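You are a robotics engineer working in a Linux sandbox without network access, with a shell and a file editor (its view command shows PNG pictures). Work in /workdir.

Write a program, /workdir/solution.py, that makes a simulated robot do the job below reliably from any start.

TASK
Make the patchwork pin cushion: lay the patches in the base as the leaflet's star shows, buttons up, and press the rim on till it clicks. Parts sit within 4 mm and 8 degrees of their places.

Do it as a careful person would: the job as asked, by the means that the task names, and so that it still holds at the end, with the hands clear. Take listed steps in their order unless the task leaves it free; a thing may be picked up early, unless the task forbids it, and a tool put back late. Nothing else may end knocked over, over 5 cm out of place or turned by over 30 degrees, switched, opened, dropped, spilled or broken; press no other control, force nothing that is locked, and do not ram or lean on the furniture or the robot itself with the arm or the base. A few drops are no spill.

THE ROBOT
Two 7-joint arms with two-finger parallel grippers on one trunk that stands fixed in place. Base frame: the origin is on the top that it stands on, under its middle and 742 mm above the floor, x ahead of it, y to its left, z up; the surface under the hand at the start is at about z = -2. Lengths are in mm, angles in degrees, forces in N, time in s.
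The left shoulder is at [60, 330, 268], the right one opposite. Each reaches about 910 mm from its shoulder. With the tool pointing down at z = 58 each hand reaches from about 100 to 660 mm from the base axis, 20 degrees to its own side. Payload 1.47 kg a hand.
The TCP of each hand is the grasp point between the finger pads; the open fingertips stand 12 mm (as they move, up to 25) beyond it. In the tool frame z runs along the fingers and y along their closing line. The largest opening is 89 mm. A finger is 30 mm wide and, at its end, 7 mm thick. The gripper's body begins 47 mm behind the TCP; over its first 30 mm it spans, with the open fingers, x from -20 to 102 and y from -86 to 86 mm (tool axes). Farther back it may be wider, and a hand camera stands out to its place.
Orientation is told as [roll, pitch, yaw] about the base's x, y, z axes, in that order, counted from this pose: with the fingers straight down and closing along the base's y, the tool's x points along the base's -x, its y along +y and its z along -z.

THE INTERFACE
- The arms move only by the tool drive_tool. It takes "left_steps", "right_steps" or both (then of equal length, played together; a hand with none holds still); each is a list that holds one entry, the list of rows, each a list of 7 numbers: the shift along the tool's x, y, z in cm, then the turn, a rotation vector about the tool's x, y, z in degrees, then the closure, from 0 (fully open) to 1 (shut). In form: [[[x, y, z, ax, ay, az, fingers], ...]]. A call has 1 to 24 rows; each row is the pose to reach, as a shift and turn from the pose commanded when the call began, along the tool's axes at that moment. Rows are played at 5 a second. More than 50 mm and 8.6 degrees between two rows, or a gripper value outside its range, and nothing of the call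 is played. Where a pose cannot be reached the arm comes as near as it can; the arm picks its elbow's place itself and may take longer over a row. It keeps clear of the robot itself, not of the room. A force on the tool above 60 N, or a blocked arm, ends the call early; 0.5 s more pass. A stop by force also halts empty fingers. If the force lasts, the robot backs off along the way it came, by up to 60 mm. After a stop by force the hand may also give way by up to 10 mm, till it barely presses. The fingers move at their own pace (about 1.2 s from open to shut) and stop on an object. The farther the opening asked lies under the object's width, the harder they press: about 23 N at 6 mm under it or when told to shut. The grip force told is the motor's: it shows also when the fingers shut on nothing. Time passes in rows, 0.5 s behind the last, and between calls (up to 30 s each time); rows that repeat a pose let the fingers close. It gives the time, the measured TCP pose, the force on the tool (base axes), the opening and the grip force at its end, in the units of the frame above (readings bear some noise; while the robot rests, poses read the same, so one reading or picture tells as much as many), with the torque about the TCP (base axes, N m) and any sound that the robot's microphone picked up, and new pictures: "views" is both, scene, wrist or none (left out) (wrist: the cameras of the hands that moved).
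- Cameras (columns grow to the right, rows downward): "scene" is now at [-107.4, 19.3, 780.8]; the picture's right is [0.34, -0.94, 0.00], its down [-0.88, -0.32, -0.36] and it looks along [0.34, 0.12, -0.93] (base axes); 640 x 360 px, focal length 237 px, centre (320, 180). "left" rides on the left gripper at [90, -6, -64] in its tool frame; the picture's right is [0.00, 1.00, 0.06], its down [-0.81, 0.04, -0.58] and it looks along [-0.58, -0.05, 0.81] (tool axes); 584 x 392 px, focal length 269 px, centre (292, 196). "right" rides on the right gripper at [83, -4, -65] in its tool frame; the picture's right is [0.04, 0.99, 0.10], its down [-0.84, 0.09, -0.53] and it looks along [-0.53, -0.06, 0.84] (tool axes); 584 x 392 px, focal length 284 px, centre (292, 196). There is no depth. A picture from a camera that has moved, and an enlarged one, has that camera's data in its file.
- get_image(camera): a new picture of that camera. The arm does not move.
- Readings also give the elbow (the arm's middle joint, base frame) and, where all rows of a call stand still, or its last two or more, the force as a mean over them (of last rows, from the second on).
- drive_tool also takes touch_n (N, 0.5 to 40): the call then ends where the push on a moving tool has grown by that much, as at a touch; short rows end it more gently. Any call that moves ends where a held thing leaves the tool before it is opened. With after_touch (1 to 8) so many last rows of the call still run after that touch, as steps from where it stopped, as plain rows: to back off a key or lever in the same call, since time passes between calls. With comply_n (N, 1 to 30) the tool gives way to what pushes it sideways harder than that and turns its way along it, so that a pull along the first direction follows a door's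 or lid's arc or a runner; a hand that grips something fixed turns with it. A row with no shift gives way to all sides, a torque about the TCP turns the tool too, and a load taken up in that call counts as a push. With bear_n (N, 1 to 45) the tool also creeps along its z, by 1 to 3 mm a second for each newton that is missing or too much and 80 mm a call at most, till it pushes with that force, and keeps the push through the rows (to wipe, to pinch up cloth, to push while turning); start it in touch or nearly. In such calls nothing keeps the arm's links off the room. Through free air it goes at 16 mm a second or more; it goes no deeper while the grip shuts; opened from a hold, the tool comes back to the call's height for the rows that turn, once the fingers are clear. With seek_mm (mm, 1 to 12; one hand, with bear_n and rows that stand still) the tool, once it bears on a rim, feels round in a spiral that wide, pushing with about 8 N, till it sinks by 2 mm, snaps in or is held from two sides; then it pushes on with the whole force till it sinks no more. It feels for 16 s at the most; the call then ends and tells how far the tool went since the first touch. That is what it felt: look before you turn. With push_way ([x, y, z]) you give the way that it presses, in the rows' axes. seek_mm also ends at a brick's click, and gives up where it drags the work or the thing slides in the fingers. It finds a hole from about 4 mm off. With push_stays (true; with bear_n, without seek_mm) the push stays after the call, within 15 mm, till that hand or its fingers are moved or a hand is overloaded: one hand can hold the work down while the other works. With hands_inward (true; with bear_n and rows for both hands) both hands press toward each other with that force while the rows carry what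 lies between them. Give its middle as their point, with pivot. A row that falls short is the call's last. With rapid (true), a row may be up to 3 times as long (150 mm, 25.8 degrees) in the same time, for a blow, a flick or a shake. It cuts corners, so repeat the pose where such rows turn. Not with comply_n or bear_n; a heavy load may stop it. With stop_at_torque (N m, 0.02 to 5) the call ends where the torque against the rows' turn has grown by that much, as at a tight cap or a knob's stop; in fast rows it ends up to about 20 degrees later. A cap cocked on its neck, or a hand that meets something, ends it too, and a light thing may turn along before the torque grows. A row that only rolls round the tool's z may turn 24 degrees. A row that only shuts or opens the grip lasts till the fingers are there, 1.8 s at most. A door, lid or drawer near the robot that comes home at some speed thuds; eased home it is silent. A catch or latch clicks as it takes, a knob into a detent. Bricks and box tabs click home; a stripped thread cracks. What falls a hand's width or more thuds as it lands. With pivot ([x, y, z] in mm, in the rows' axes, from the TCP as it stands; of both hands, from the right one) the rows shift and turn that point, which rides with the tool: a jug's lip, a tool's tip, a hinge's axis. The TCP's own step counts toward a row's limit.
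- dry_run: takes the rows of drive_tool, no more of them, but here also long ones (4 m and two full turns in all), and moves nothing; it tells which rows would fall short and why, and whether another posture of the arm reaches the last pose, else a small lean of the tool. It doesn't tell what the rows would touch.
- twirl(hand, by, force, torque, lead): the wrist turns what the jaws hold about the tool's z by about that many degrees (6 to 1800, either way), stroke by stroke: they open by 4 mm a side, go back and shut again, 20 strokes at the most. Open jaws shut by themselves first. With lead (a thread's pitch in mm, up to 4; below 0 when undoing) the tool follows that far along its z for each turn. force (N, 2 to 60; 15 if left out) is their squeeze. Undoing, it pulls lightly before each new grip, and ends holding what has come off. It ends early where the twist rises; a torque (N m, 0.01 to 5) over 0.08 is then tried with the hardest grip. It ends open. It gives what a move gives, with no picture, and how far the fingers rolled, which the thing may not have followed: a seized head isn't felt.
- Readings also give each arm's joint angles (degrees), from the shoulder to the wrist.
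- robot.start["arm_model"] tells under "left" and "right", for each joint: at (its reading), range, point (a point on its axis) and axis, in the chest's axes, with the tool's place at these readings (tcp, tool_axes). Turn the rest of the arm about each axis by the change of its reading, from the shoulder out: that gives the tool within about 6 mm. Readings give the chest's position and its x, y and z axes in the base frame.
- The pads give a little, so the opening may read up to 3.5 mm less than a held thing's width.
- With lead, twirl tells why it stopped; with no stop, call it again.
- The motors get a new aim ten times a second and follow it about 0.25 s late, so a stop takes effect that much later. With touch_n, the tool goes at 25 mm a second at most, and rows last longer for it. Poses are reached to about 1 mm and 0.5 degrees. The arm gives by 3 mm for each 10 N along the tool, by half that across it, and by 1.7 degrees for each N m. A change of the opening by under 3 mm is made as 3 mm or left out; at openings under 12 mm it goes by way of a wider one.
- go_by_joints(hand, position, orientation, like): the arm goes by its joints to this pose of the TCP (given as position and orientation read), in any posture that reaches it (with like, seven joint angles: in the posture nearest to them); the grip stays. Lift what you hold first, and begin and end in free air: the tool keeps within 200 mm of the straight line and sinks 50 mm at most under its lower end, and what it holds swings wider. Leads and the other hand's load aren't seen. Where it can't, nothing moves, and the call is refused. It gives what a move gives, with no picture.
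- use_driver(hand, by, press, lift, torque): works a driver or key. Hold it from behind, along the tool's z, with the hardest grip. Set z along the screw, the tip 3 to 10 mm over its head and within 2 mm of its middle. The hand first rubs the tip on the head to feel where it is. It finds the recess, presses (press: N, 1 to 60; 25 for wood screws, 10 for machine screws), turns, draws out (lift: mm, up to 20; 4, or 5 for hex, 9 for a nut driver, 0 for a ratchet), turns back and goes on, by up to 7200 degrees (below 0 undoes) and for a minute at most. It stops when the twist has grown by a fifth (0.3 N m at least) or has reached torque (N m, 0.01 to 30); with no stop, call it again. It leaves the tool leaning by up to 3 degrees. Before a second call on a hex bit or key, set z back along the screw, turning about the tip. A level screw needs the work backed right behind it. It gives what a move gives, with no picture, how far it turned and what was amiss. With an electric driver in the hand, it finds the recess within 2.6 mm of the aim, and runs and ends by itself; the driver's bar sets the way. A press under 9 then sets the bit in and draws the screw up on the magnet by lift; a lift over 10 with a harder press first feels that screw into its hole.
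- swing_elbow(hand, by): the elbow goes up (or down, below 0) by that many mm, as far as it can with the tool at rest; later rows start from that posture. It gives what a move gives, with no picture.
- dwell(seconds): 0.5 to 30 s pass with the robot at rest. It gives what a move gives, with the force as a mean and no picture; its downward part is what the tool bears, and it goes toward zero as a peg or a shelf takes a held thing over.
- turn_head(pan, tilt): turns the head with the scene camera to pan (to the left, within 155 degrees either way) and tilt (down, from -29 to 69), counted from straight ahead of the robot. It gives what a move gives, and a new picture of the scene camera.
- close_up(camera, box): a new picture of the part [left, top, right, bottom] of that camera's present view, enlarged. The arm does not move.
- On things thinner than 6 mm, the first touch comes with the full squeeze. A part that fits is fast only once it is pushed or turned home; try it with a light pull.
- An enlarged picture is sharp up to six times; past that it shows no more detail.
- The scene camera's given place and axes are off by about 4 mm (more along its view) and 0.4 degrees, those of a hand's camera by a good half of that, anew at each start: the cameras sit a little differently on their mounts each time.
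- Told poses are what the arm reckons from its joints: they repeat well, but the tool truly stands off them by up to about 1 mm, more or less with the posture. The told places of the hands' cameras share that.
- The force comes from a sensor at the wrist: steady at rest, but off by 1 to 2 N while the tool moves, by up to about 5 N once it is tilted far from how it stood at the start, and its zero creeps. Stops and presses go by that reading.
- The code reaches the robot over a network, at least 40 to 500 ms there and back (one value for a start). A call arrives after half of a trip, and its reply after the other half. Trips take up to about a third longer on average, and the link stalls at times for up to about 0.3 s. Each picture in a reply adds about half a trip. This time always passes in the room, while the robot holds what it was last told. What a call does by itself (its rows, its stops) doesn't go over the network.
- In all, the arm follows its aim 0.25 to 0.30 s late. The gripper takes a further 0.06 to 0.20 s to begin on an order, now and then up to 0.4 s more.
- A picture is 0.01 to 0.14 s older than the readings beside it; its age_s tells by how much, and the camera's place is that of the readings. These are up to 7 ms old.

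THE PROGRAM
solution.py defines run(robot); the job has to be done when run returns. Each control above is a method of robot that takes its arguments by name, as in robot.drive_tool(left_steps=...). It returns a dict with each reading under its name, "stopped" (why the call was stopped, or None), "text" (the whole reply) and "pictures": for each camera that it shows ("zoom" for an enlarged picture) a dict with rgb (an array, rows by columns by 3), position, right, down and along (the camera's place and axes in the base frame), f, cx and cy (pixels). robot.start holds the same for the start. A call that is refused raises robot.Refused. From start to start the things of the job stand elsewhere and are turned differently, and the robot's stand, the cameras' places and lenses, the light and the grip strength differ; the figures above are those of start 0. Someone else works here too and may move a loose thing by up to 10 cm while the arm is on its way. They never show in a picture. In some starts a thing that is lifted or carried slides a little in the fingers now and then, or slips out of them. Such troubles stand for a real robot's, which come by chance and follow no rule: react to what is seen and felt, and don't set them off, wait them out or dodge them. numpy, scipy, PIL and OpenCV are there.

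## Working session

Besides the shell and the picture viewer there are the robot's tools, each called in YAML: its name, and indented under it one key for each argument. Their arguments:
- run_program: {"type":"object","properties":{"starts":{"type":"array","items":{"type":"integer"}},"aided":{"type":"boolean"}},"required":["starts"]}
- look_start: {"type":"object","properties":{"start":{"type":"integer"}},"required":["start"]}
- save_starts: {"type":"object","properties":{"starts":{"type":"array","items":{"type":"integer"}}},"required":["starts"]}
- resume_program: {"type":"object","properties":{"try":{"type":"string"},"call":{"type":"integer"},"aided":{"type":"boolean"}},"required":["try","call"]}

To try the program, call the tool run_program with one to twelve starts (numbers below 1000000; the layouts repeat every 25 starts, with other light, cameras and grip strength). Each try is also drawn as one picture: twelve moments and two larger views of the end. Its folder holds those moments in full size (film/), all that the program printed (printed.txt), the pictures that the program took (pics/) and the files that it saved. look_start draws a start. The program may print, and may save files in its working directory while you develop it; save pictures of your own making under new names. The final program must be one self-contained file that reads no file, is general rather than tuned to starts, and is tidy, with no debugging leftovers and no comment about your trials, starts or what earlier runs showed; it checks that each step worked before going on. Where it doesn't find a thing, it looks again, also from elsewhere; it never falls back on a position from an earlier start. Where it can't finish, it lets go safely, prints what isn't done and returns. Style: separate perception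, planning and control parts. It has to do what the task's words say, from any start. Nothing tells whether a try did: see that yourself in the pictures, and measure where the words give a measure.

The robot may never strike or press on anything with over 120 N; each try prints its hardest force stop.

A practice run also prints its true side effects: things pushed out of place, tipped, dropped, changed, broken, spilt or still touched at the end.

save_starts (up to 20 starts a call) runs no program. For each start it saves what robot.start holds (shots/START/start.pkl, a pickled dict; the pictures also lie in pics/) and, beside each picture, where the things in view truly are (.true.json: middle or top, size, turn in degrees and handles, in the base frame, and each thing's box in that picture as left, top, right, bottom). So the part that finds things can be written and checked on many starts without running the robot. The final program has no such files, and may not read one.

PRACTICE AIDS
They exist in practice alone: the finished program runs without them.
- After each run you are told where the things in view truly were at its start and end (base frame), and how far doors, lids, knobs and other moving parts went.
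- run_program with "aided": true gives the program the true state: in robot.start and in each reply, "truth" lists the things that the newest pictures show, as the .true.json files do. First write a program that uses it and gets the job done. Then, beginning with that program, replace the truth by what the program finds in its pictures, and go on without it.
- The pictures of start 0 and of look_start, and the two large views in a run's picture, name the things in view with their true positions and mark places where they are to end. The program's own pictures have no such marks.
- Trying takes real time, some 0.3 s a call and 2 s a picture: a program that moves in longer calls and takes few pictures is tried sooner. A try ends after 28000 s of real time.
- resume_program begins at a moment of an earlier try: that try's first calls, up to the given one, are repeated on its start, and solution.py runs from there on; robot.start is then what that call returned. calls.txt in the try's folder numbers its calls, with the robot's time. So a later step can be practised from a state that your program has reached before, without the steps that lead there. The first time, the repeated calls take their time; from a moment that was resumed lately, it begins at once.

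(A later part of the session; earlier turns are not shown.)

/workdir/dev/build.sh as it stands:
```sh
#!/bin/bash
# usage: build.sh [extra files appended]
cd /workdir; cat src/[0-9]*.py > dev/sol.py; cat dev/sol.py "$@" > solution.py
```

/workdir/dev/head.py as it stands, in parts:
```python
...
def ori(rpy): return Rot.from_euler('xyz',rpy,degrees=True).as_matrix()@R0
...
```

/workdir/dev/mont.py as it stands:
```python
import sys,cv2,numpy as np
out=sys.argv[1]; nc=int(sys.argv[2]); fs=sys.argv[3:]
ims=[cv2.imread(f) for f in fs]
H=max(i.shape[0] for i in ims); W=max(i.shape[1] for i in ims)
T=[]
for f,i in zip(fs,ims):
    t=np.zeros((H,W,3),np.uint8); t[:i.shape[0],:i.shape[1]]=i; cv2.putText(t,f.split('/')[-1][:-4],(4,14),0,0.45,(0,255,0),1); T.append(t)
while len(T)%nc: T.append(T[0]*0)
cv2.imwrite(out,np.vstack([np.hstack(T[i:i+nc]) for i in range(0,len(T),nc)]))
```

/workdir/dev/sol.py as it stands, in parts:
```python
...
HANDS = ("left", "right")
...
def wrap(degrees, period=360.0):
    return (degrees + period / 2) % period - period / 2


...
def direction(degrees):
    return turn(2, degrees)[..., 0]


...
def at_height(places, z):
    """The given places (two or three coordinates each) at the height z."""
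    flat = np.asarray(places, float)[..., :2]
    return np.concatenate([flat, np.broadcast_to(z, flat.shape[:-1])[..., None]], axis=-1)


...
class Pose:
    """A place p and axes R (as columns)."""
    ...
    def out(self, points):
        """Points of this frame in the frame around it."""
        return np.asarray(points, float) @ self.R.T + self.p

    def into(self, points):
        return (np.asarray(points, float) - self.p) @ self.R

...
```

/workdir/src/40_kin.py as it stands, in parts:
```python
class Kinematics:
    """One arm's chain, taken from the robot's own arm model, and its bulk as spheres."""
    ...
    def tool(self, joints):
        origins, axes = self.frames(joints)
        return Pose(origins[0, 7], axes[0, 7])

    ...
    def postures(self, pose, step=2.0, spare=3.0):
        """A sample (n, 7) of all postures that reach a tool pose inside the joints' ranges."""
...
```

```bash
cd /workdir; R=$(ls -d runs/* | tail -1); cat $R/printed.txt | cut -c1-420; ls $R/pics/*.png | xargs -n1 basename | tr '\n' ' '; python3 dev/mont.py dev/m.png 3 $(ls $R/pics/*.png | grep -v 000_ | sed -n '2p;4p;6,9p;11p')
```

```text
gj [330, -330, 150] [0, 0, 180] [ -0. -36.   0. 162.   0.  54.   0.] [-0.4, -35.7, 0.4, 161.9, 0.2, 53.6, -0.2] t=4.8 p=[330.1, -330.3, 150.0] o=[0.1, 0.1, 179.9] F=[0.1, 0.1, 0.1] T=[-0.01, 0.02, 0.01] open=36.0 g=0.1 stop=None []
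dry [260, -330, 40] [0, 0, 180] every row is in reach ['stopped', 'text', 'every row is in reach', 'truth', 'pictures']
dry [200, -330, 40] [0, 0, 180] right hand would fall short: row 1 (row 1: joint 2, 4 at its end (1 is at the shoulder); short by 32.0 mm and 0.0 degrees; another posture of the arm reaches the last pose) 
dry [165, -330, 40] [0, 0, 180] right hand would fall short: row 1 (row 1: joint 2, 4 at its end (1 is at the shoulder); short by 63.0 mm and 0.0 degrees; no clear posture reaches the last pose from here; it does with the tool turned by [-21.0, 21.0, 0.0] degrees about the base axes) 
dry [165, -330, 40] [0, -30, 180] every row is in reach 
dry [165, -330, 40] [0, -45, 180] right hand would fall short: row 1 (row 1: the arm would meet the robot's body; short by 7.0 mm and 2.0 degrees; no clear posture reaches the last pose from here; it does with the tool turned by [0.0, -15.0, 0.0] degrees about the base axes) 
dry [900, -330, 40] [0, 0, 180] right hand would fall short: row 1 (row 1: the arm is stretched; short by 119.0 mm and 0.0 degrees; no clear posture reaches the last pose from here) 
gj [60, -650, 200] [0, 0, 90] [-90. -28.   0. 148.   0.  60.   0.] [-87.7, -28.0, -2.3, 148.0, -1.0, 60.0, 0.9] t=8.3 p=[59.6, -650.0, 199.8] o=[-0.2, 0.0, 89.9] F=[0.2, 0.2, -0.1] T=[-0.02, 0.05, 0.01] open=36.0 g=0.1 stop=None []
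gj [330, -330, 150] [0, 0, 20] [ -0. -36.   0. 162.   0.  54. 160.] [-0.1, -35.5, 0.1, 161.8, 0.2, 53.7, 159.9] t=12.3 p=[330.1, -329.7, 149.7] o=[0.1, 0.0, 20.0] F=[-0.1, -0.2, 0.3] T=[0.02, -0.01, 0.01] open=36.0 g=0.0 stop=None []
gj [200, -330, 70] [0, 45, 20] [-38.  -8.  50. 157.  -2.  72. 170.] [-36.8, -7.1, 48.4, 157.0, -2.5, 72.3, 170.9] t=14.2 p=[199.8, -329.8, 70.0] o=[0.0, 45.2, 20.1] F=[-1.1, -0.6, 0.9] T=[0.08, -0.2, -0.05] open=36.0 g=0.2 stop=None []
gj [180, -330, 45] [0, 45, 20] [-56.  -7.  69. 161.   0.  66. 170.] [-54.5, -6.5, 67.5, 161.1, -0.9, 66.2, 171.0] t=15.4 p=[179.9, -329.7, 45.2] o=[0.0, 45.2, 20.0] F=[-1.2, -0.5, 0.8] T=[0.07, -0.2, -0.02] open=36.0 g=0.1 stop=None []
REFUSED [180, -330, 45] [0, 30, 20] [  1. -22.   9. 173.  -3.  58. 171.] it found no way there; nothing moved
gj [330, -330, 150] [0, 0, 20] [ -0. -36.   0. 162.   0.  54. 160.] [0.1, -35.5, 0.1, 161.8, -0.2, 53.8, 160.2] t=17.7 p=[330.3, -330.0, 149.9] o=[-0.1, 0.1, 20.0] F=[-0.1, 0.2, 0.0] T=[-0.04, -0.01, 0.01] open=36.0 g=0.0 stop=None []
gj [350, 0, 100] [0, 0, 200] [ 49.   5.  -0. 134.   0.  41.  29.] [47.4, 5.5, 1.4, 133.5, -0.6, 41.0, 29.1] t=21.2 p=[350.0, 0.3, 100.2] o=[0.3, 0.1, -159.8] F=[-0.2, 0.0, 0.3] T=[0.01, -0.02, 0.01] open=36.0 g=0.0 stop=None []
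0 t=28.1 p=[349.7, 0.1, 18.8] o=[0.0, -0.2, -160.0] F=[-0.4, 0.0, 0.8] T=[-0.05, -0.02, 0.02] open=88.7 g=0.4 stop=stopped in row 19 (right hand): the force on the tool changed by as much as was asked; the commanded pose now lies on the row's line, as far along as the tool got ["stopped in row 19 (right hand): the force on the tool changed by as much as was asked; the commanded pose now lies on the row's line, as far
    t=29.2 p=[349.8, 0.2, 18.8] o=[0.0, -0.2, -159.9] F=[0.0, 0.1, 0.4] T=[-0.01, 0.01, 0.02] open=88.7 g=0.0 stop=None [] [-0.18, 0.08, 0.47]
0.3 t=34.6 p=[350.1, 0.1, 27.4] o=[0.0, -0.2, -159.9] F=[0.0, 0.3, 0.7] T=[-0.03, -0.01, 0.01] open=62.1 g=0.0 stop=stopped in row 13 (right hand): the force on the tool changed by as much as was asked; the commanded pose now lies on the row's line, as far along as the tool got ["stopped in row 13 (right hand): the force on the tool changed by as much as was asked; the commanded pose now lies on the row's line, as fa
    t=35.7 p=[350.2, 0.1, 27.4] o=[0.0, -0.2, -159.9] F=[-0.1, 0.4, 0.6] T=[-0.05, -0.03, 0.01] open=62.1 g=0.0 stop=None [] [-0.09, 0.31, 0.54]
0.5 t=41.3 p=[350.5, 0.1, 30.4] o=[0.0, -0.2, -159.9] F=[-0.8, -0.4, 1.3] T=[-0.01, -0.02, 0.02] open=44.0 g=0.0 stop=stopped in row 11 (right hand): the force on the tool changed by as much as was asked; the commanded pose now lies on the row's line, as far along as the tool got ["stopped in row 11 (right hand): the force on the tool changed by as much as was asked; the commanded pose now lies on the row's line, as 
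    t=42.5 p=[350.5, 0.3, 30.4] o=[0.0, -0.2, -159.9] F=[-0.2, 0.0, 0.3] T=[0.01, -0.03, 0.02] open=44.0 g=0.0 stop=None [] [-0.24, -0.05, 0.36]
0.62 t=47.4 p=[349.6, -0.3, 31.4] o=[0.0, -0.2, -159.9] F=[-0.6, 0.1, 1.0] T=[-0.06, 0.0, -0.01] open=34.0 g=0.0 stop=stopped in row 10 (right hand): the force on the tool changed by as much as was asked; the commanded pose now lies on the row's line, as far along as the tool got ["stopped in row 10 (right hand): the force on the tool changed by as much as was asked; the commanded pose now lies on the row's line, as 
    t=48.6 p=[349.7, -0.2, 31.4] o=[0.0, -0.2, -159.9] F=[0.0, 0.3, 0.4] T=[-0.05, 0.0, 0.0] open=34.0 g=0.0 stop=None [] [-0.04, 0.18, 0.47]
0.75 t=53.4 p=[349.7, -0.2, 32.0] o=[0.0, -0.2, -160.0] F=[-0.4, 0.1, 0.9] T=[-0.05, 0.0, 0.0] open=21.9 g=0.0 stop=stopped in row 10 (right hand): the force on the tool changed by as much as was asked; the commanded pose now lies on the row's line, as far along as the tool got ["stopped in row 10 (right hand): the force on the tool changed by as much as was asked; the commanded pose now lies on the row's line, as fa
    t=54.5 p=[349.8, -0.2, 32.0] o=[0.0, -0.2, -160.0] F=[0.0, 0.2, 0.4] T=[-0.04, 0.01, 0.01] open=21.9 g=0.1 stop=None [] [-0.08, 0.18, 0.38]
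0.84 t=60.0 p=[350.5, 0.1, 32.0] o=[0.0, -0.2, -160.0] F=[-0.4, 0.0, 0.8] T=[-0.03, -0.03, 0.02] open=13.9 g=0.0 stop=stopped in row 10 (right hand): the force on the tool changed by as much as was asked; the commanded pose now lies on the row's line, as far along as the tool got ["stopped in row 10 (right hand): the force on the tool changed by as much as was asked; the commanded pose now lies on the row's line, as 
    t=61.1 p=[350.5, 0.2, 32.0] o=[0.0, -0.2, -160.0] F=[-0.3, 0.2, 0.5] T=[-0.03, -0.02, 0.01] open=13.9 g=0.1 stop=None [] [-0.23, 0.11, 0.52]
1 t=66.1 p=[350.0, -0.1, 31.2] o=[0.0, -0.2, -160.0] F=[0.1, -0.1, 0.5] T=[0.01, 0.02, 0.0] open=0.0 g=18.6 stop=stopped in row 10 (right hand): the force on the tool changed by as much as was asked; the commanded pose now lies on the row's line, as far along as the tool got ["stopped in row 10 (right hand): the force on the tool changed by as much as was asked; the commanded pose now lies on the row's line, as far a
    t=67.3 p=[350.1, 0.1, 31.2] o=[0.0, -0.2, -160.0] F=[0.1, -0.1, 0.4] T=[0.01, 0.01, 0.0] open=0.0 g=18.6 stop=None [] [0.12, -0.08, 0.49]
gj [403, 333, 100] [0, 0, 98] [ -0. -12.  -0. 153.  -0.  39. -83.] [2.1, -11.6, -2.7, 152.9, -0.7, 38.8, -82.1] t=73.9 p=[402.7, 333.0, 99.7] o=[0.1, 0.1, 97.9] F=[0.5, -0.3, 0.1] T=[0.06, 0.07, 0.0] open=88.7 g=0.0 stop=None []
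t=80.3 p=[402.7, 332.9, 46.2] o=[0.1, 0.1, 97.9] F=[0.2, 0.1, 0.2] T=[-0.01, 0.04, 0.0] open=13.9 g=23.1 stop=None []
t=85.0 p=[311.8, 224.7, 71.7] o=[-0.1, 0.0, -178.1] F=[0.4, -0.1, 0.0] T=[0.02, 0.05, 0.0] open=13.6 g=23.3 stop=None [] [1.3, -23.0, 25.3, 167.1, 16.7, 35.2, 12.9]
t=90.0 p=[263.1, 173.8, 55.9] o=[-0.1, 0.0, -178.2] F=[0.0, 0.0, 0.7] T=[0.0, 0.03, 0.0] open=13.6 g=23.0 stop=stopped in row 14 (left hand): the force on the tool changed by as much as was asked; the commanded pose now lies on the row's line, as far along as the tool got ["stopped in row 14 (left hand): the force on the tool changed by as much as was asked; the commanded pose now lies on the row's line, as far along
t=91.5 p=[263.1, 173.8, 55.9] o=[-0.1, 0.0, -178.2] F=[0.3, -0.1, 0.2] T=[0.02, 0.03, 0.0] open=21.9 g=0.1 stop=None []
t=101.1 p=[313.3, 320.5, 100.4] o=[-0.2, -0.2, -45.1] F=[0.3, -0.1, -0.1] T=[0.02, 0.03, 0.0] open=10.4 g=22.4 stop=None [] [-31.4, -39.3, 38.9, 167.8, 32.0, 49.3, 113.4]
000_left.png 000_right.png 000_scene.png 059_left.png 060_zoom.png 061_left.png 062_zoom.png 063_left.png 065_zoom.png 067_left.png 068_zoom.png 075_left.png 079_left.png 080_zoom.png 
```

View /workdir/dev/m.png

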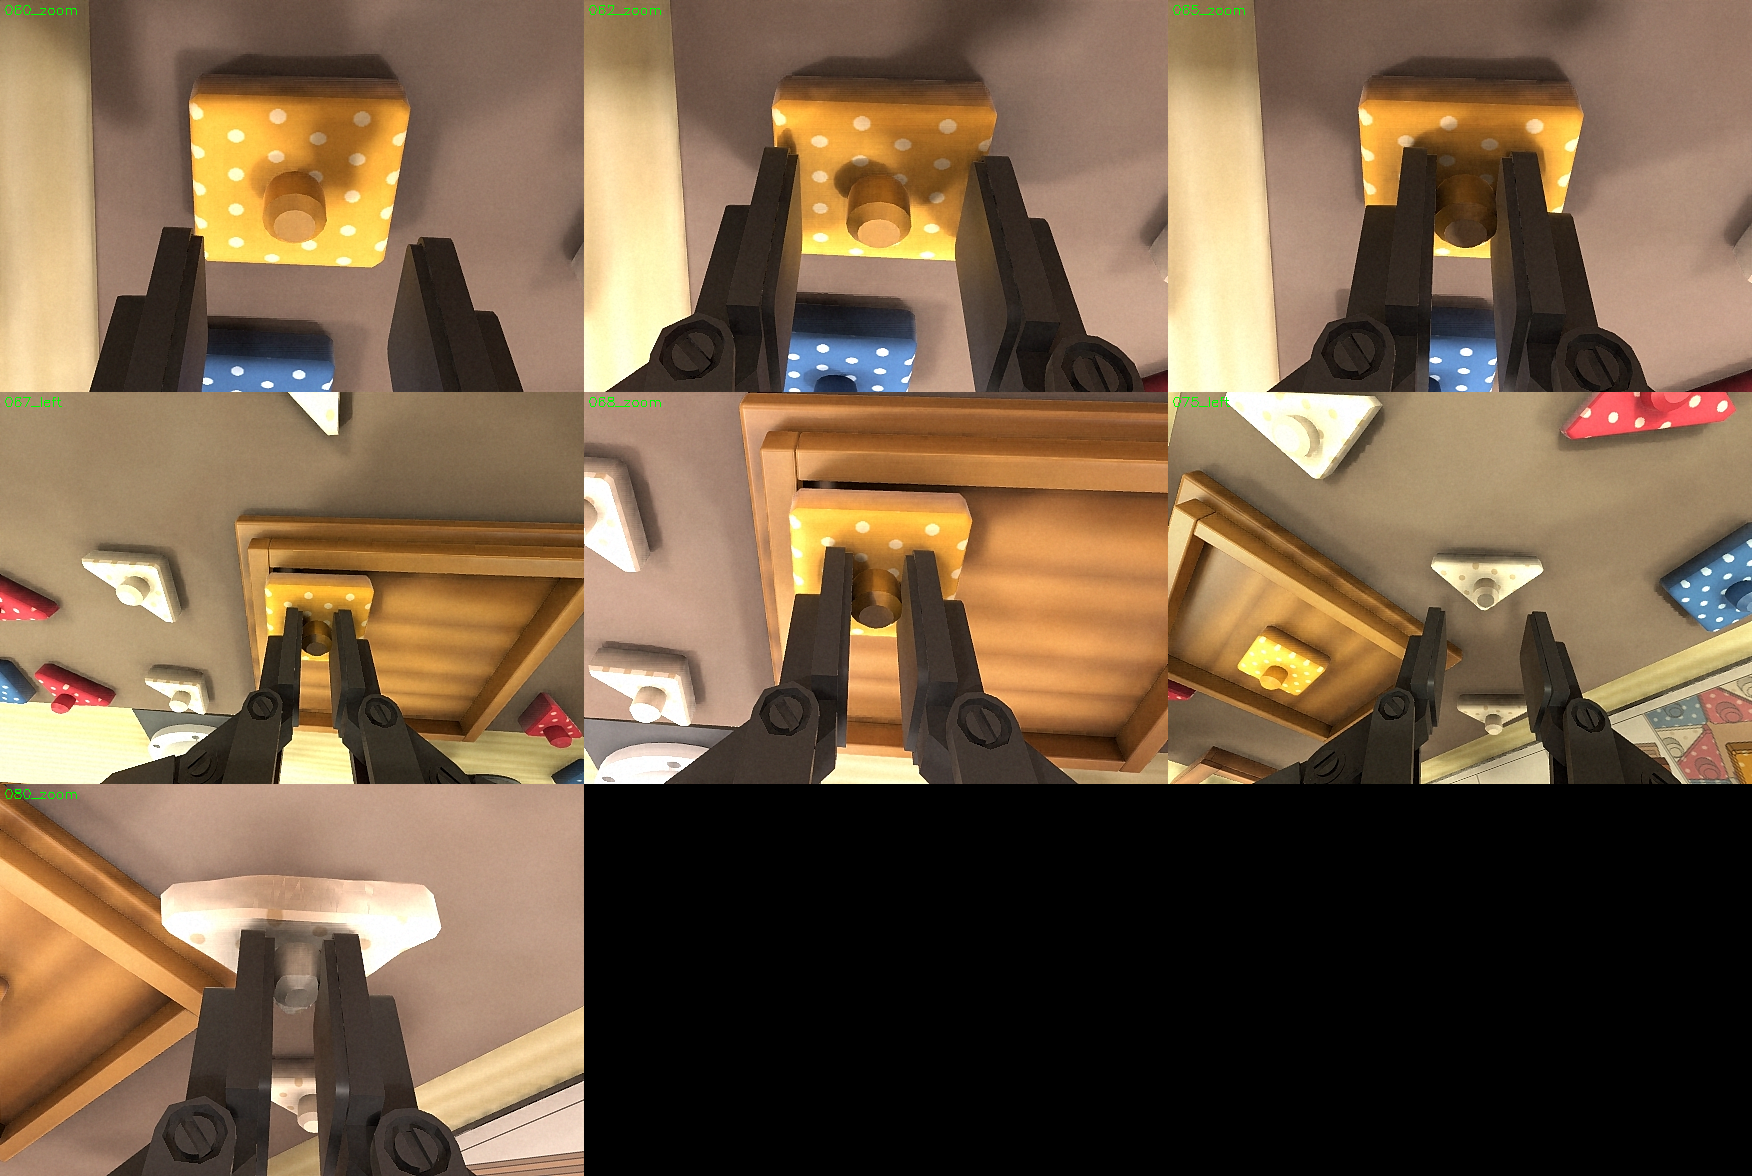

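```bash
cd /workdir/src; cat > 20_view.py <<'E'

# ---------------------------------------------------------------------------------------------
# Perception
# ---------------------------------------------------------------------------------------------

class View:
    """A picture with its camera; `shift` corrects the camera's told place."""

    def __init__(self, picture, shift=(0.0, 0.0, 0.0)):
        self.rgb = np.asarray(picture["rgb"], np.float32)
        axes = np.column_stack([picture[name] for name in ("right", "down", "along")])
        self.camera = Pose(np.asarray(picture["position"], float) + shift, axes)
        self.f = float(picture["f"])
        self.centre = np.array([picture["cx"], picture["cy"]], float)
        self.size = np.array(self.rgb.shape[1::-1], float)

    def project(self, points):
        local = self.camera.into(points)
        return self.centre + self.f * local[..., :2] / np.maximum(local[..., 2:], 1.0)

    def shows(self, points, border=2.0):
        pixels = self.project(points)
        return ((pixels > border) & (pixels < self.size - border)).all(axis=-1)

    def pixel_size(self, points):
        return np.maximum(self.camera.into(points)[..., 2], 1.0) / self.f

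    def sample(self, pixels):
        """Colours at a grid of pixels whose first axis is kept as the rows."""
        grid = np.clip(pixels - 0.5, -1e4, 1e4).astype(np.float32).reshape(len(pixels), -1, 2)
        colours = cv2.remap(self.rgb, grid, None, cv2.INTER_LINEAR, borderMode=cv2.BORDER_REPLICATE)
        return colours.reshape(pixels.shape[:-1] + (3,))

    def colours(self, points):
        return self.sample(self.project(points))

    def slide_to(self, point, z):
        """Where the line of sight through a point meets the height z."""
        ray = point - self.camera.p
        return point + ray * (z - point[2]) / ray[2]

    def box(self, points):
        """The part of the picture that holds these points, or None if it shows none of them."""
        pixels = self.project(points)
        low = np.clip(np.floor(pixels.min(axis=0)), 0, self.size)
        high = np.clip(np.ceil(pixels.max(axis=0)), 0, self.size)
        return [int(v) for v in (*low, *high)] if (high - low).min() > 16 else None

E
cd ../dev; cat > logger.py <<'E'

import pickle as _pk, time as _tm
class Logged:
    def __init__(s,robot):
        s._r=robot; s.start=robot.start; s.Refused=robot.Refused; s._f=open('log.pkl','wb'); s._put('start',{},robot.start)
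    def _put(s,name,kw,r):
        r=dict(r)
        if 'pictures' in r: r['pictures']={c:{**{k:v for k,v in p.items() if k!='rgb'},'sum':int(np.asarray(p['rgb']).sum(dtype=np.int64))} for c,p in r['pictures'].items()}
        _pk.dump((name,kw,r),s._f); s._f.flush()
    def __getattr__(s,name):
        f=getattr(s._r,name)
        def g(**kw):
            try: r=f(**kw)
            except s._r.Refused as e: s._put(name,kw,{'refused':str(e)}); raise
            s._put(name,kw,r); return r
        return g
E
cat > ex2.py <<'E'

def run(robot):
    robot=Logged(robot)
    K={a:Kinematics(robot.start['arm_model'][a],robot.start['chest position']) for a in HANDS}
    robot.drive_tool(**{a+'_steps':[[[0,0,min(0,(robot.start[a+'_position'][2]-340))/10*i/3,0,0,0,0] for i in (1,2,3)]] for a in HANDS})
    for a,sg in (('left',1),('right',-1)):
        az=75*sg; P=Pose.tool(at_height(K[a].shoulder+430*direction(az),340),az+180)
        Q=K[a].postures(P); q=Q[np.argmin(np.abs(Q[:,2])+np.abs(Q[:,4]))]
        r=robot.go_by_joints(hand=a,position=P.p.tolist(),orientation=[0,0,wrap(az+180)],like=q.tolist())
    r=robot.turn_head(pan=0,tilt=62); v=View(r['pictures']['scene'])
    for x0,x1 in ((-90,270),(200,620),(540,1020)):
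        for y0,y1 in ((-560,50),(-50,560)):
            robot.close_up(camera='scene',box=v.box(np.array([[x,y,10] for x in(x0,x1) for y in (y0,y1)])))
    for a in HANDS:
        v=View(robot.get_image(camera=a)['pictures'][a]); T=Pose(np.array(r[a+'_position']),ori(r[a+'_orientation']))
        robot.close_up(camera=a,box=v.box(T.out([[x,y,z] for x in(-15,22) for y in(-62,62) for z in (0,16)])))
        sg=np.sign(K[a].shoulder[1])
        robot.close_up(camera=a,box=v.box(np.array([[x,y*sg,10] for x in(40,420) for y in (280,600)])))
E
./build.sh dev/head.py dev/logger.py dev/ex2.py
```

```text
(no output)
```

run_program:
  starts: [0,1,2,3,4,5,6,7,8,9,10,11]
  aided: true

```text
start 0: the program ran to its end; ended at 13 s after 16 calls; force stops 0; side effects: none; picture: runs/006_start0/film.png
truly, at the start (base frame, mm): square patch middle [403.0, 333.0, 19.0], turned -82.0 degrees; square patch middle [401.0, 418.0, 19.0], turned -83.0 degrees; square patch middle [86.0, -82.0, 11.0], turned -93.0 degrees; square patch middle [293.0, 495.0, 19.0], turned -91.0 degrees; three-cornered patch middle [201.0, 28.0, 15.0], turned -86.0 degrees; three-cornered patch middle [392.0, 505.0, 15.0], turned -91.0 degrees; three-cornered patch middle [291.0, 420.0, 15.0], turned -83.0 degrees; three-cornered patch middle [-9.0, -188.0, 7.0], turned 148.0 degrees; three-cornered patch middle [307.0, 327.0, 15.0], turned 90.0 degrees; three-cornered patch middle [413.0, 243.0, 15.0], turned 96.0 degrees; cushion rim middle [360.0, -179.0, 16.0], turned -92.0 degrees; pin cushion leaflet middle [602.0, 233.0, 131.0], turned -87.0 degrees; brown project board middle [308.0, 175.0, 2.0], turned -88.0 degrees; weighted cushion base middle [263.0, 174.0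, 17.0], turned -88.0 degrees; teal t-shirt middle [664.0, -195.0, 26.0], its own corners (two of the hem, then the upper outer ends) [[600.0, -179.0, 0.0], [632.0, -265.0, 0.0], [663.0, -291.0, -1.0], [617.0, -114.0, -1.0]], the middle of its top edge [764.0, -213.0, 0.0], 20% lying open
truly, at the end (base frame, mm): square patch middle [403.0, 333.0, 19.0], turned -82.0 degrees; square patch middle [193.0, 492.0, 19.0], turned -92.0 degrees; square patch middle [401.0, 418.0, 19.0], turned -83.0 degrees; square patch middle [86.0, -82.0, 11.0], turned -93.0 degrees; square patch middle [293.0, 495.0, 19.0], turned -91.0 degrees; three-cornered patch middle [192.0, 417.0, 15.0], turned -84.0 degrees; three-cornered patch middle [201.0, 28.0, 15.0], turned -86.0 degrees; three-cornered patch middle [392.0, 505.0, 15.0], turned -91.0 degrees; three-cornered patch middle [291.0, 420.0, 15.0], turned -83.0 degrees; three-cornered patch middle [201.0, 323.0, 15.0], turned 88.0 degrees; three-cornered patch middle [-9.0, -188.0, 7.0], turned 148.0 degrees; three-cornered patch middle [307.0, 327.0, 15.0], turned 90.0 degrees; three-cornered patch middle [413.0, 243.0, 15.0], turned 96.0 degrees; cushion rim middle [360.0, -179.0, 16.0], turned -92.0 degrees

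start 1: the program ran to its end; ended at 13 s after 16 calls; force stops 0; side effects: none; picture: runs/006_start1/film.png
truly, at the start (base frame, mm): square patch middle [456.0, 30.0, 13.0], turned -73.0 degrees; square patch middle [224.0, 155.0, 13.0], turned -83.0 degrees; square patch middle [440.0, 114.0, 13.0], turned -74.0 degrees; square patch middle [322.0, 173.0, 13.0], turned -82.0 degrees; three-cornered patch middle [234.0, 81.0, 9.0], turned -75.0 degrees; three-cornered patch middle [303.0, -303.0, 9.0], turned -77.0 degrees; three-cornered patch middle [419.0, 198.0, 9.0], turned -82.0 degrees; three-cornered patch middle [332.0, 99.0, 9.0], turned -74.0 degrees; three-cornered patch middle [257.0, -11.0, 9.0], turned 97.0 degrees; three-cornered patch middle [328.0, -396.0, 9.0], turned 104.0 degrees; three-cornered patch middle [362.0, 9.0, 9.0], turned 99.0 degrees; three-cornered patch middle [479.0, -57.0, 9.0], turned 105.0 degrees; cushion rim middle [520.0, -388.0, 10.0], turned -70.0 degrees; pin cushion leaflet middle [660.0, 19.0, 125.0], turned -72.0 degrees; brown project board middle [386.0, -140.0, -3.0], turned -79.0 degrees; weighted cushion base middle [342.0, -149.0, 12.0], turned -79.0 degrees
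truly, at the end (base frame, mm): square patch middle [456.0, 30.0, 13.0], turned -73.0 degrees; square patch middle [224.0, 155.0, 13.0], turned -83.0 degrees; square patch middle [440.0, 114.0, 13.0], turned -74.0 degrees; square patch middle [197.0, -470.0, 5.0], turned 77.0 degrees; square patch middle [322.0, 173.0, 13.0], turned -82.0 degrees; three-cornered patch middle [234.0, 81.0, 9.0], turned -75.0 degrees; three-cornered patch middle [303.0, -303.0, 9.0], turned -77.0 degrees; three-cornered patch middle [419.0, 198.0, 9.0], turned -82.0 degrees; three-cornered patch middle [332.0, 99.0, 9.0], turned -74.0 degrees; three-cornered patch middle [257.0, -11.0, 9.0], turned 97.0 degrees; three-cornered patch middle [328.0, -396.0, 9.0], turned 104.0 degrees; three-cornered patch middle [362.0, 9.0, 9.0], turned 99.0 degrees; three-cornered patch middle [479.0, -57.0, 9.0], turned 105.0 degrees; cushion rim middle [520.0, -388.0, 10.0], turned -70.0 degrees

start 2: the program ran to its end; ended at 14 s after 16 calls; force stops 0; side effects: none; picture: runs/006_start2/film.png
truly, at the start (base frame, mm): square patch middle [469.0, 128.0, 14.0], turned -43.0 degrees; square patch middle [584.0, -333.0, 14.0], turned 74.0 degrees; square patch middle [400.0, -212.0, 14.0], turned 83.0 degrees; square patch middle [864.0, 228.0, 6.0], turned -107.0 degrees; square patch middle [487.0, -312.0, 14.0], turned 75.0 degrees; three-cornered patch middle [604.0, -261.0, 10.0], turned 82.0 degrees; three-cornered patch middle [687.0, 120.0, 10.0], turned 80.0 degrees; three-cornered patch middle [258.0, -273.0, 2.0], turned 41.0 degrees; three-cornered patch middle [506.0, -240.0, 10.0], turned 83.0 degrees; three-cornered patch middle [617.0, -167.0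, 10.0], turned -106.0 degrees; three-cornered patch middle [927.0, 301.0, 2.0], turned -23.0 degrees; three-cornered patch middle [513.0, -146.0, 10.0], turned -104.0 degrees; three-cornered patch middle [430.0, -39.0, 10.0], turned -98.0 degrees; cushion rim middle [515.0, 272.0, 11.0], turned -107.0 degrees; pin cushion leaflet middle [249.0, -12.0, 126.0], turned 82.0 degrees; brown project board middle [548.0, 2.0, -2.0], turned 78.0 degrees
truly, at the end (base frame, mm): square patch middle [469.0, 128.0, 14.0], turned -43.0 degrees; square patch middle [584.0, -333.0, 14.0], turned 74.0 degrees; square patch middle [400.0, -212.0, 14.0], turned 83.0 degrees; square patch middle [864.0, 228.0, 6.0], turned -107.0 degrees; square patch middle [487.0, -312.0, 14.0], turned 75.0 degrees; three-cornered patch middle [604.0, -261.0, 10.0], turned 82.0 degrees; three-cornered patch middle [687.0, 120.0, 10.0], turned 80.0 degrees; three-cornered patch middle [258.0, -273.0, 2.0], turned 41.0 degrees; three-cornered patch middle [506.0, -240.0, 10.0], turned 83.0 degrees; three-cornered patch middle [617.0, -167.0, 10.0], turned -106.0 degrees; three-cornered patch middle [927.0, 301.0, 2.0], turned -23.0 degrees; three-cornered patch middle [513.0, -146.0, 10.0], turned -104.0 degrees; three-cornered patch middle [430.0, -39.0, 10.0], turned -98.0 degrees; cushion rim middle [515.0, 272.0, 11.0], turned -107.0 degrees

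start 3: the program ran to its end; ended at 13 s after 16 calls; force stops 0; side effects: none; picture: runs/006_start3/film.png
truly, at the start (base frame, mm): square patch middle [478.0, 212.0, 17.0], turned -90.0 degrees; square patch middle [290.0, 396.0, 17.0], turned -100.0 degrees; square patch middle [486.0, 296.0, 17.0], turned -91.0 degrees; square patch middle [70.0, -204.0, 9.0], turned -11.0 degrees; square patch middle [390.0, 387.0, 17.0], turned -99.0 degrees; three-cornered patch middle [279.0, 323.0, 13.0], turned -92.0 degrees; three-cornered patch middle [237.0, -65.0, 13.0], turned -94.0 degrees; three-cornered patch middle [489.0, 383.0, 13.0], turned -99.0 degrees; three-cornered patch middle [378.0, 313.0, 13.0], turned -91.0 degrees; three-cornered patch middle [276.0, 228.0, 13.0], turned 80.0 degrees; three-cornered patch middle [-36.0, -216.0, 5.0], turned -56.0 degrees; three-cornered patch middle [381.0, 218.0, 13.0], turned 82.0 degrees; three-cornered patch middle [475.0, 121.0, 13.0], turned 88.0 degrees; cushion rim middle [398.0, -276.0, 14.0], turned 11.0 degrees; brown project board middle [363.0, 68.0, 0.0], turned -96.0 degrees; weighted cushion base middle [318.0, 72.0, 15.0], turned -96.0 degrees
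truly, at the end (base frame, mm): square patch middle [478.0, 212.0, 17.0], turned -90.0 degrees; square patch middle [290.0, 396.0, 17.0], turned -100.0 degrees; square patch middle [486.0, 296.0, 17.0], turned -91.0 degrees; square patch middle [70.0, -204.0, 9.0], turned -11.0 degrees; square patch middle [390.0, 387.0, 17.0], turned -99.0 degrees; three-cornered patch middle [279.0, 323.0, 13.0], turned -92.0 degrees; three-cornered patch middle [237.0, -65.0, 13.0], turned -94.0 degrees; three-cornered patch middle [489.0, 383.0, 13.0], turned -99.0 degrees; three-cornered patch middle [378.0, 313.0, 13.0], turned -91.0 degrees; three-cornered patch middle [276.0, 228.0, 13.0], turned 80.0 degrees; three-cornered patch middle [-36.0, -216.0, 5.0], turned -56.0 degrees; three-cornered patch middle [381.0, 218.0, 13.0], turned 82.0 degrees; three-cornered patch middle [475.0, 121.0, 13.0], turned 88.0 degrees; cushion rim middle [398.0, -276.0, 14.0], turned 11.0 degrees

start 4: the program ran to its end; ended at 16 s after 16 calls; force stops 0; side effects: none; picture: runs/006_start4/film.png
truly, at the start (base frame, mm): square patch middle [412.0, 234.0, 13.0], turned -74.0 degrees; square patch middle [180.0, 359.0, 13.0], turned -84.0 degrees; square patch middle [396.0, 317.0, 13.0], turned -75.0 degrees; square patch middle [151.0, -221.0, 5.0], turned -132.0 degrees; square patch middle [279.0, 377.0, 13.0], turned -83.0 degrees; three-cornered patch middle [190.0, 285.0, 9.0], turned -76.0 degrees; three-cornered patch middle [258.0, -99.0, 9.0], turned -78.0 degrees; three-cornered patch middle [375.0, 402.0, 9.0], turned -83.0 degrees; three-cornered patch middle [288.0, 303.0, 9.0], turned -75.0 degrees; three-cornered patch middle [213.0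, 193.0, 9.0], turned 96.0 degrees; three-cornered patch middle [192.0, -341.0, 1.0], turned -140.0 degrees; three-cornered patch middle [318.0, 213.0, 9.0], turned 98.0 degrees; three-cornered patch middle [435.0, 146.0, 9.0], turned 104.0 degrees; cushion rim middle [483.0, -205.0, 10.0], turned 37.0 degrees; pin cushion leaflet middle [620.0, 186.0, 125.0], turned -84.0 degrees; weighted cushion base middle [297.0, 55.0, 11.0], turned -80.0 degrees
truly, at the end (base frame, mm): square patch middle [412.0, 234.0, 13.0], turned -74.0 degrees; square patch middle [180.0, 359.0, 13.0], turned -84.0 degrees; square patch middle [396.0, 317.0, 13.0], turned -75.0 degrees; square patch middle [151.0, -221.0, 5.0], turned -132.0 degrees; square patch middle [279.0, 377.0, 13.0], turned -83.0 degrees; three-cornered patch middle [190.0, 285.0, 9.0], turned -76.0 degrees; three-cornered patch middle [258.0, -99.0, 9.0], turned -78.0 degrees; three-cornered patch middle [375.0, 402.0, 9.0], turned -83.0 degrees; three-cornered patch middle [288.0, 303.0, 9.0], turned -75.0 degrees; three-cornered patch middle [213.0, 193.0, 9.0], turned 96.0 degrees; three-cornered patch middle [192.0, -341.0, 1.0], turned -140.0 degrees; three-cornered patch middle [318.0, 213.0, 9.0], turned 98.0 degrees; three-cornered patch middle [435.0, 146.0, 9.0], turned 104.0 degrees; cushion rim middle [483.0, -205.0, 10.0], turned 37.0 degrees

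start 5: the program ran to its end; ended at 13 s after 16 calls; force stops 0; side effects: none; picture: runs/006_start5/film.png
truly, at the start (base frame, mm): square patch middle [491.0, 289.0, 20.0], turned -92.0 degrees; square patch middle [310.0, 480.0, 20.0], turned -102.0 degrees; square patch middle [502.0, 373.0, 20.0], turned -93.0 degrees; square patch middle [109.0, -218.0, 12.0], turned -105.0 degrees; square patch middle [409.0, 466.0, 20.0], turned -101.0 degrees; three-cornered patch middle [296.0, 406.0, 16.0], turned -94.0 degrees; three-cornered patch middle [242.0, 20.0, 16.0], turned -96.0 degrees; three-cornered patch middle [508.0, 460.0, 16.0], turned -101.0 degrees; three-cornered patch middle [395.0, 393.0, 16.0], turned -93.0 degrees; three-cornered patch middle [290.0, 312.0, 16.0], turned 78.0 degrees; three-cornered patch middle [134.0, -82.0, 8.0], turned 11.0 degrees; three-cornered patch middle [229.0, 395.0, 8.0], turned -56.0 degrees; three-cornered patch middle [486.0, 199.0, 16.0], turned 86.0 degrees; cushion rim middle [429.0, -140.0, 17.0], turned 65.0 degrees; pin cushion leaflet middle [673.0, 196.0, 132.0], turned -94.0 degrees; weighted cushion base middle [327.0, 155.0, 18.0], turned -98.0 degrees
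truly, at the end (base frame, mm): square patch middle [491.0, 289.0, 20.0], turned -92.0 degrees; square patch middle [310.0, 480.0, 20.0], turned -102.0 degrees; square patch middle [502.0, 373.0, 20.0], turned -93.0 degrees; square patch middle [109.0, -218.0, 12.0], turned -105.0 degrees; square patch middle [409.0, 466.0, 20.0], turned -101.0 degrees; three-cornered patch middle [296.0, 406.0, 16.0], turned -94.0 degrees; three-cornered patch middle [242.0, 20.0, 16.0], turned -96.0 degrees; three-cornered patch middle [508.0, 460.0, 16.0], turned -101.0 degrees; three-cornered patch middle [395.0, 393.0, 16.0], turned -93.0 degrees; three-cornered patch middle [290.0, 312.0, 16.0], turned 78.0 degrees; three-cornered patch middle [134.0, -82.0, 8.0], turned 11.0 degrees; three-cornered patch middle [229.0, 395.0, 8.0], turned -56.0 degrees; three-cornered patch middle [486.0, 199.0, 16.0], turned 86.0 degrees; cushion rim middle [429.0, -140.0, 17.0], turned 65.0 degrees

start 6: the program ran to its end; ended at 11 s after 16 calls; force stops 0; side effects: none; picture: runs/006_start6/film.png
truly, at the start (base frame, mm): square patch middle [388.0, -101.0, 15.0], turned 82.0 degrees; square patch middle [545.0, -312.0, 15.0], turned 72.0 degrees; square patch middle [367.0, -183.0, 15.0], turned 81.0 degrees; square patch middle [919.0, 184.0, 7.0], turned 160.0 degrees; square patch middle [448.0, -287.0, 15.0], turned 73.0 degrees; three-cornered patch middle [568.0, -240.0, 11.0], turned 80.0 degrees; three-cornered patch middle [668.0, 136.0, 11.0], turned 78.0 degrees; three-cornered patch middle [350.0, -268.0, 11.0], turned 73.0 degrees; three-cornered patch middle [471.0, -215.0, 11.0], turned 81.0 degrees; three-cornered patch middle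 [585.0, -148.0, 11.0], turned -108.0 degrees; three-cornered patch middle [853.0, 323.0, 3.0], turned 2.0 degrees; three-cornered patch middle [482.0, -121.0, 11.0], turned -106.0 degrees; three-cornered patch middle [404.0, -11.0, 11.0], turned -100.0 degrees; cushion rim middle [519.0, 305.0, 12.0], turned 77.0 degrees; pin cushion leaflet middle [225.0, 4.0, 127.0], turned 77.0 degrees; brown project board middle [524.0, 24.0, -1.0], turned 76.0 degrees
truly, at the end (base frame, mm): square patch middle [388.0, -101.0, 15.0], turned 82.0 degrees; square patch middle [545.0, -312.0, 15.0], turned 72.0 degrees; square patch middle [367.0, -183.0, 15.0], turned 81.0 degrees; square patch middle [919.0, 184.0, 7.0], turned 160.0 degrees; square patch middle [448.0, -287.0, 15.0], turned 73.0 degrees; three-cornered patch middle [568.0, -240.0, 11.0], turned 80.0 degrees; three-cornered patch middle [668.0, 136.0, 11.0], turned 78.0 degrees; three-cornered patch middle [350.0, -268.0, 11.0], turned 73.0 degrees; three-cornered patch middle [471.0, -215.0, 11.0], turned 81.0 degrees; three-cornered patch middle [585.0, -148.0, 11.0], turned -108.0 degrees; three-cornered patch middle [853.0, 323.0, 3.0], turned 2.0 degrees; three-cornered patch middle [482.0, -121.0, 11.0], turned -106.0 degrees; three-cornered patch middle [404.0, -11.0, 11.0], turned -100.0 degrees; cushion rim middle [519.0, 305.0, 12.0], turned 77.0 degrees; teal t-shirt middle [285.0, 479.0, 22.0], its own corners (two of the hem, then the upper outer ends) [[341.0, 446.0, -4.0], [335.0, 538.0, -4.0], [313.0, 572.0, -4.0], [307.0, 389.0, -4.0]], the middle of its top edge [194.0, 525.0, -4.0], 20% lying open

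start 7: the program ran to its end; ended at 18 s after 16 calls; force stops 0; side effects: patch leaflet is still touched; picture: runs/006_start7/film.png
truly, at the start (base frame, mm): square patch middle [407.0, -120.0, 19.0], turned 90.0 degrees; square patch middle [595.0, -305.0, 19.0], turned 80.0 degrees; square patch middle [399.0, -205.0, 19.0], turned 89.0 degrees; square patch middle [887.0, 228.0, 11.0], turned -53.0 degrees; square patch middle [495.0, -295.0, 19.0], turned 81.0 degrees; three-cornered patch middle [606.0, -231.0, 15.0], turned 88.0 degrees; three-cornered patch middle [648.0, 157.0, 15.0], turned 86.0 degrees; three-cornered patch middle [396.0, -292.0, 15.0], turned 81.0 degrees; three-cornered patch middle [507.0, -221.0, 15.0], turned 89.0 degrees; three-cornered patch middle [680.0, -121.0, 7.0], turned 126.0 degrees; three-cornered patch middle [770.0, 274.0, 7.0], turned -74.0 degrees; three-cornered patch middle [504.0, -126.0, 15.0], turned -98.0 degrees; three-cornered patch middle [410.0, -30.0, 15.0], turned -92.0 degrees; cushion rim middle [478.0, 371.0, 15.0], turned -93.0 degrees; pin cushion leaflet middle [240.0, -73.0, 131.0], turned 85.0 degrees; brown project board middle [522.0, 24.0, 2.0], turned 84.0 degrees
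truly, at the end (base frame, mm): square patch middle [407.0, -120.0, 19.0], turned 90.0 degrees; square patch middle [595.0, -305.0, 19.0], turned 80.0 degrees; square patch middle [399.0, -205.0, 19.0], turned 89.0 degrees; square patch middle [887.0, 228.0, 11.0], turned -53.0 degrees; square patch middle [495.0, -295.0, 19.0], turned 81.0 degrees; three-cornered patch middle [606.0, -231.0, 15.0], turned 88.0 degrees; three-cornered patch middle [648.0, 157.0, 15.0], turned 86.0 degrees; three-cornered patch middle [396.0, -292.0, 15.0], turned 81.0 degrees; three-cornered patch middle [507.0, -221.0, 15.0], turned 89.0 degrees; three-cornered patch middle [680.0, -121.0, 7.0], turned 126.0 degrees; three-cornered patch middle [770.0, 274.0, 7.0], turned -74.0 degrees; three-cornered patch middle [504.0, -126.0, 15.0], turned -98.0 degrees; three-cornered patch middle [410.0, -30.0, 15.0], turned -92.0 degrees; cushion rim middle [478.0, 371.0, 15.0], turned -93.0 degrees; teal t-shirt middle [217.0, 437.0, 26.0], its own corners (two of the hem, then the upper outer ends) [[278.0, 413.0, 0.0], [258.0, 503.0, 0.0], [231.0, 533.0, -1.0], [253.0, 351.0, -1.0]], the middle of its top edge [120.0, 468.0, 0.0], 20% lying open

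start 8: the program ran to its end; ended at 20 s after 16 calls; force stops 0; side effects: none; picture: runs/006_start8/film.png
truly, at the start (base frame, mm): square patch middle [390.0, 227.0, 12.0], turned -77.0 degrees; square patch middle [165.0, 364.0, 12.0], turned -87.0 degrees; square patch middle [379.0, 311.0, 12.0], turned -78.0 degrees; square patch middle [33.0, -214.0, 4.0], turned -54.0 degrees; square patch middle [264.0, 377.0, 12.0], turned -86.0 degrees; three-cornered patch middle [171.0, 290.0, 8.0], turned -79.0 degrees; three-cornered patch middle [219.0, -97.0, 8.0], turned -81.0 degrees; three-cornered patch middle [362.0, 397.0, 8.0], turned -86.0 degrees; three-cornered patch middle [270.0, 303.0, 8.0], turned -78.0 degrees; three-cornered patch middle [189.0, 197.0, 8.0], turned 93.0 degrees; three-cornered patch middle [122.0, -217.0, 0.0], turned 73.0 degrees; three-cornered patch middle [295.0, 211.0, 8.0], turned 95.0 degrees; three-cornered patch middle [408.0, 138.0, 8.0], turned 101.0 degrees; cushion rim middle [431.0, -176.0, 9.0], turned 101.0 degrees; pin cushion leaflet middle [569.0, 194.0, 124.0], turned -79.0 degrees; brown project board middle [311.0, 60.0, -5.0], turned -83.0 degrees
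truly, at the end (base frame, mm): square patch middle [390.0, 227.0, 12.0], turned -77.0 degrees; square patch middle [165.0, 364.0, 12.0], turned -87.0 degrees; square patch middle [379.0, 311.0, 12.0], turned -78.0 degrees; square patch middle [33.0, -214.0, 4.0], turned -54.0 degrees; square patch middle [264.0, 377.0, 12.0], turned -86.0 degrees; three-cornered patch middle [171.0, 290.0, 8.0], turned -79.0 degrees; three-cornered patch middle [219.0, -97.0, 8.0], turned -81.0 degrees; three-cornered patch middle [362.0, 397.0, 8.0], turned -86.0 degrees; three-cornered patch middle [270.0, 303.0, 8.0], turned -78.0 degrees; three-cornered patch middle [189.0, 197.0, 8.0], turned 93.0 degrees; three-cornered patch middle [122.0, -217.0, 0.0], turned 73.0 degrees; three-cornered patch middle [295.0, 211.0, 8.0], turned 95.0 degrees; three-cornered patch middle [408.0, 138.0, 8.0], turned 101.0 degrees; cushion rim middle [431.0, -176.0, 9.0], turned 101.0 degrees

start 9: the program ran to its end; ended at 19 s after 16 calls; force stops 0; side effects: none; picture: runs/006_start9/film.png
truly, at the start (base frame, mm): square patch middle [413.0, 198.0, 14.0], turned 30.0 degrees; square patch middle [582.0, -246.0, 14.0], turned 79.0 degrees; square patch middle [388.0, -141.0, 14.0], turned 88.0 degrees; square patch middle [900.0, 314.0, 6.0], turned 139.0 degrees; square patch middle [483.0, -234.0, 14.0], turned 80.0 degrees; three-cornered patch middle [595.0, -173.0, 10.0], turned 87.0 degrees; three-cornered patch middle [646.0, 213.0, 10.0], turned 85.0 degrees; three-cornered patch middle [383.0, -228.0, 10.0], turned 80.0 degrees; three-cornered patch middle [496.0, -161.0, 10.0], turned 88.0 degrees; three-cornered patch middle [601.0, -79.0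, 10.0], turned -101.0 degrees; three-cornered patch middle [753.0, 302.0, 2.0], turned -116.0 degrees; three-cornered patch middle [495.0, -66.0, 10.0], turned -99.0 degrees; three-cornered patch middle [404.0, 34.0, 10.0], turned -93.0 degrees; cushion rim middle [467.0, 360.0, 11.0], turned 82.0 degrees; pin cushion leaflet middle [213.0, -3.0, 126.0], turned 89.0 degrees; weighted cushion base middle [562.0, 79.0, 12.0], turned 83.0 degrees
truly, at the end (base frame, mm): square patch middle [413.0, 198.0, 14.0], turned 30.0 degrees; square patch middle [582.0, -246.0, 14.0], turned 79.0 degrees; square patch middle [388.0, -141.0, 14.0], turned 88.0 degrees; square patch middle [900.0, 314.0, 6.0], turned 139.0 degrees; square patch middle [483.0, -234.0, 14.0], turned 80.0 degrees; three-cornered patch middle [595.0, -173.0, 10.0], turned 87.0 degrees; three-cornered patch middle [646.0, 213.0, 10.0], turned 85.0 degrees; three-cornered patch middle [383.0, -228.0, 10.0], turned 80.0 degrees; three-cornered patch middle [496.0, -161.0, 10.0], turned 88.0 degrees; three-cornered patch middle [601.0, -79.0, 10.0], turned -101.0 degrees; three-cornered patch middle [753.0, 302.0, 2.0], turned -116.0 degrees; three-cornered patch middle [495.0, -66.0, 10.0], turned -99.0 degrees; three-cornered patch middle [404.0, 34.0, 10.0], turned -93.0 degrees; cushion rim middle [467.0, 360.0, 11.0], turned 82.0 degrees; teal t-shirt middle [223.0, 505.0, 21.0], its own corners (two of the hem, then the upper outer ends) [[284.0, 479.0, -5.0], [266.0, 570.0, -5.0], [240.0, 600.0, -6.0], [257.0, 418.0, -6.0]], the middle of its top edge [127.0, 539.0, -5.0], 20% lying open

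start 10: the program ran to its end; ended at 13 s after 16 calls; force stops 0; side effects: none; picture: runs/006_start10/film.png
truly, at the start (base frame, mm): square patch middle [454.0, 160.0, 15.0], turned -85.0 degrees; square patch middle [251.0, 327.0, 15.0], turned -95.0 degrees; square patch middle [455.0, 245.0, 15.0], turned -86.0 degrees; square patch middle [-1.0, -224.0, 7.0], turned 86.0 degrees; square patch middle [351.0, 326.0, 15.0], turned -94.0 degrees; three-cornered patch middle [246.0, 253.0, 11.0], turned -87.0 degrees; three-cornered patch middle [180.0, -206.0, 3.0], turned 168.0 degrees; three-cornered patch middle [450.0, 332.0, 11.0], turned -94.0 degrees; three-cornered patch middle [346.0, 252.0, 11.0], turned -86.0 degrees; three-cornered patch middle [252.0, 158.0, 11.0], turned 85.0 degrees; three-cornered patch middle [96.0, -231.0, 3.0], turned 96.0 degrees; three-cornered patch middle [358.0, 158.0, 11.0], turned 87.0 degrees; three-cornered patch middle [460.0, 70.0, 11.0], turned 93.0 degrees; cushion rim middle [447.0, -304.0, 11.0], turned -5.0 degrees; pin cushion leaflet middle [647.0, 93.0, 127.0], turned -92.0 degrees; brown project board middle [353.0, 6.0, -2.0], turned -91.0 degrees
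truly, at the end (base frame, mm): square patch middle [454.0, 160.0, 15.0], turned -85.0 degrees; square patch middle [251.0, 327.0, 15.0], turned -95.0 degrees; square patch middle [455.0, 245.0, 15.0], turned -86.0 degrees; square patch middle [-1.0, -224.0, 7.0], turned 86.0 degrees; square patch middle [351.0, 326.0, 15.0], turned -94.0 degrees; three-cornered patch middle [246.0, 253.0, 11.0], turned -87.0 degrees; three-cornered patch middle [180.0, -206.0, 3.0], turned 168.0 degrees; three-cornered patch middle [450.0, 332.0, 11.0], turned -94.0 degrees; three-cornered patch middle [346.0, 252.0, 11.0], turned -86.0 degrees; three-cornered patch middle [252.0, 158.0, 11.0], turned 85.0 degrees; three-cornered patch middle [96.0, -231.0, 3.0], turned 96.0 degrees; three-cornered patch middle [358.0, 158.0, 11.0], turned 87.0 degrees; three-cornered patch middle [460.0, 70.0, 11.0], turned 93.0 degrees; cushion rim middle [447.0, -304.0, 11.0], turned -5.0 degrees

start 11: the program ran to its end; ended at 14 s after 16 calls; force stops 0; side effects: none; picture: runs/006_start11/film.png
truly, at the start (base frame, mm): square patch middle [336.0, -167.0, 14.0], turned 36.0 degrees; square patch middle [296.0, -428.0, 14.0], turned 26.0 degrees; square patch middle [262.0, -210.0, 14.0], turned 35.0 degrees; square patch middle [906.0, -355.0, 6.0], turned -93.0 degrees; square patch middle [246.0, -341.0, 14.0], turned 27.0 degrees; three-cornered patch middle [363.0, -393.0, 10.0], turned 34.0 degrees; three-cornered patch middle [672.0, -292.0, 2.0], turned 61.0 degrees; three-cornered patch middle [190.0, -258.0, 10.0], turned 27.0 degrees; three-cornered patch middle [313.0, -307.0, 10.0], turned 35.0 degrees; three-cornered patch middle [441.0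, -341.0, 10.0], turned -154.0 degrees; three-cornered patch middle [890.0, -189.0, 2.0], turned -72.0 degrees; three-cornered patch middle [387.0, -249.0, 10.0], turned -152.0 degrees; three-cornered patch middle [411.0, -116.0, 10.0], turned -146.0 degrees; cushion rim middle [756.0, 4.0, 11.0], turned -9.0 degrees; pin cushion leaflet middle [357.0, 74.0, 126.0], turned 27.0 degrees; brown project board middle [520.0, -176.0, -3.0], turned 30.0 degrees
truly, at the end (base frame, mm): square patch middle [336.0, -167.0, 14.0], turned 36.0 degrees; square patch middle [296.0, -428.0, 14.0], turned 26.0 degrees; square patch middle [262.0, -210.0, 14.0], turned 35.0 degrees; square patch middle [906.0, -355.0, 6.0], turned -93.0 degrees; square patch middle [246.0, -341.0, 14.0], turned 27.0 degrees; three-cornered patch middle [363.0, -393.0, 10.0], turned 34.0 degrees; three-cornered patch middle [672.0, -292.0, 2.0], turned 61.0 degrees; three-cornered patch middle [190.0, -258.0, 10.0], turned 27.0 degrees; three-cornered patch middle [313.0, -307.0, 10.0], turned 35.0 degrees; three-cornered patch middle [441.0, -341.0, 10.0], turned -154.0 degrees; three-cornered patch middle [890.0, -189.0, 2.0], turned -72.0 degrees; three-cornered patch middle [387.0, -249.0, 10.0], turned -152.0 degrees; three-cornered patch middle [411.0, -116.0, 10.0], turned -146.0 degrees; cushion rim middle [756.0, 4.0, 11.0], turned -9.0 degrees; hole punch lever middle [299.0, 714.0, 118.0], turned to -0.0 degrees (shut 0.0, open 60.0); seal embosser lever middle [168.0, 898.0, 110.0], turned to -0.0 degrees (shut 0.0, open 60.0)
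truly, parts that move: hole punch lever turns from 0 (shut) to 60 (open) degrees: -0 at the start, -0 to -0 on the way, -0 at the end; seal embosser lever turns from 0 (shut) to 60 (open) degrees: -0 at the start, -0 to -0 on the way, -0 at the end
```

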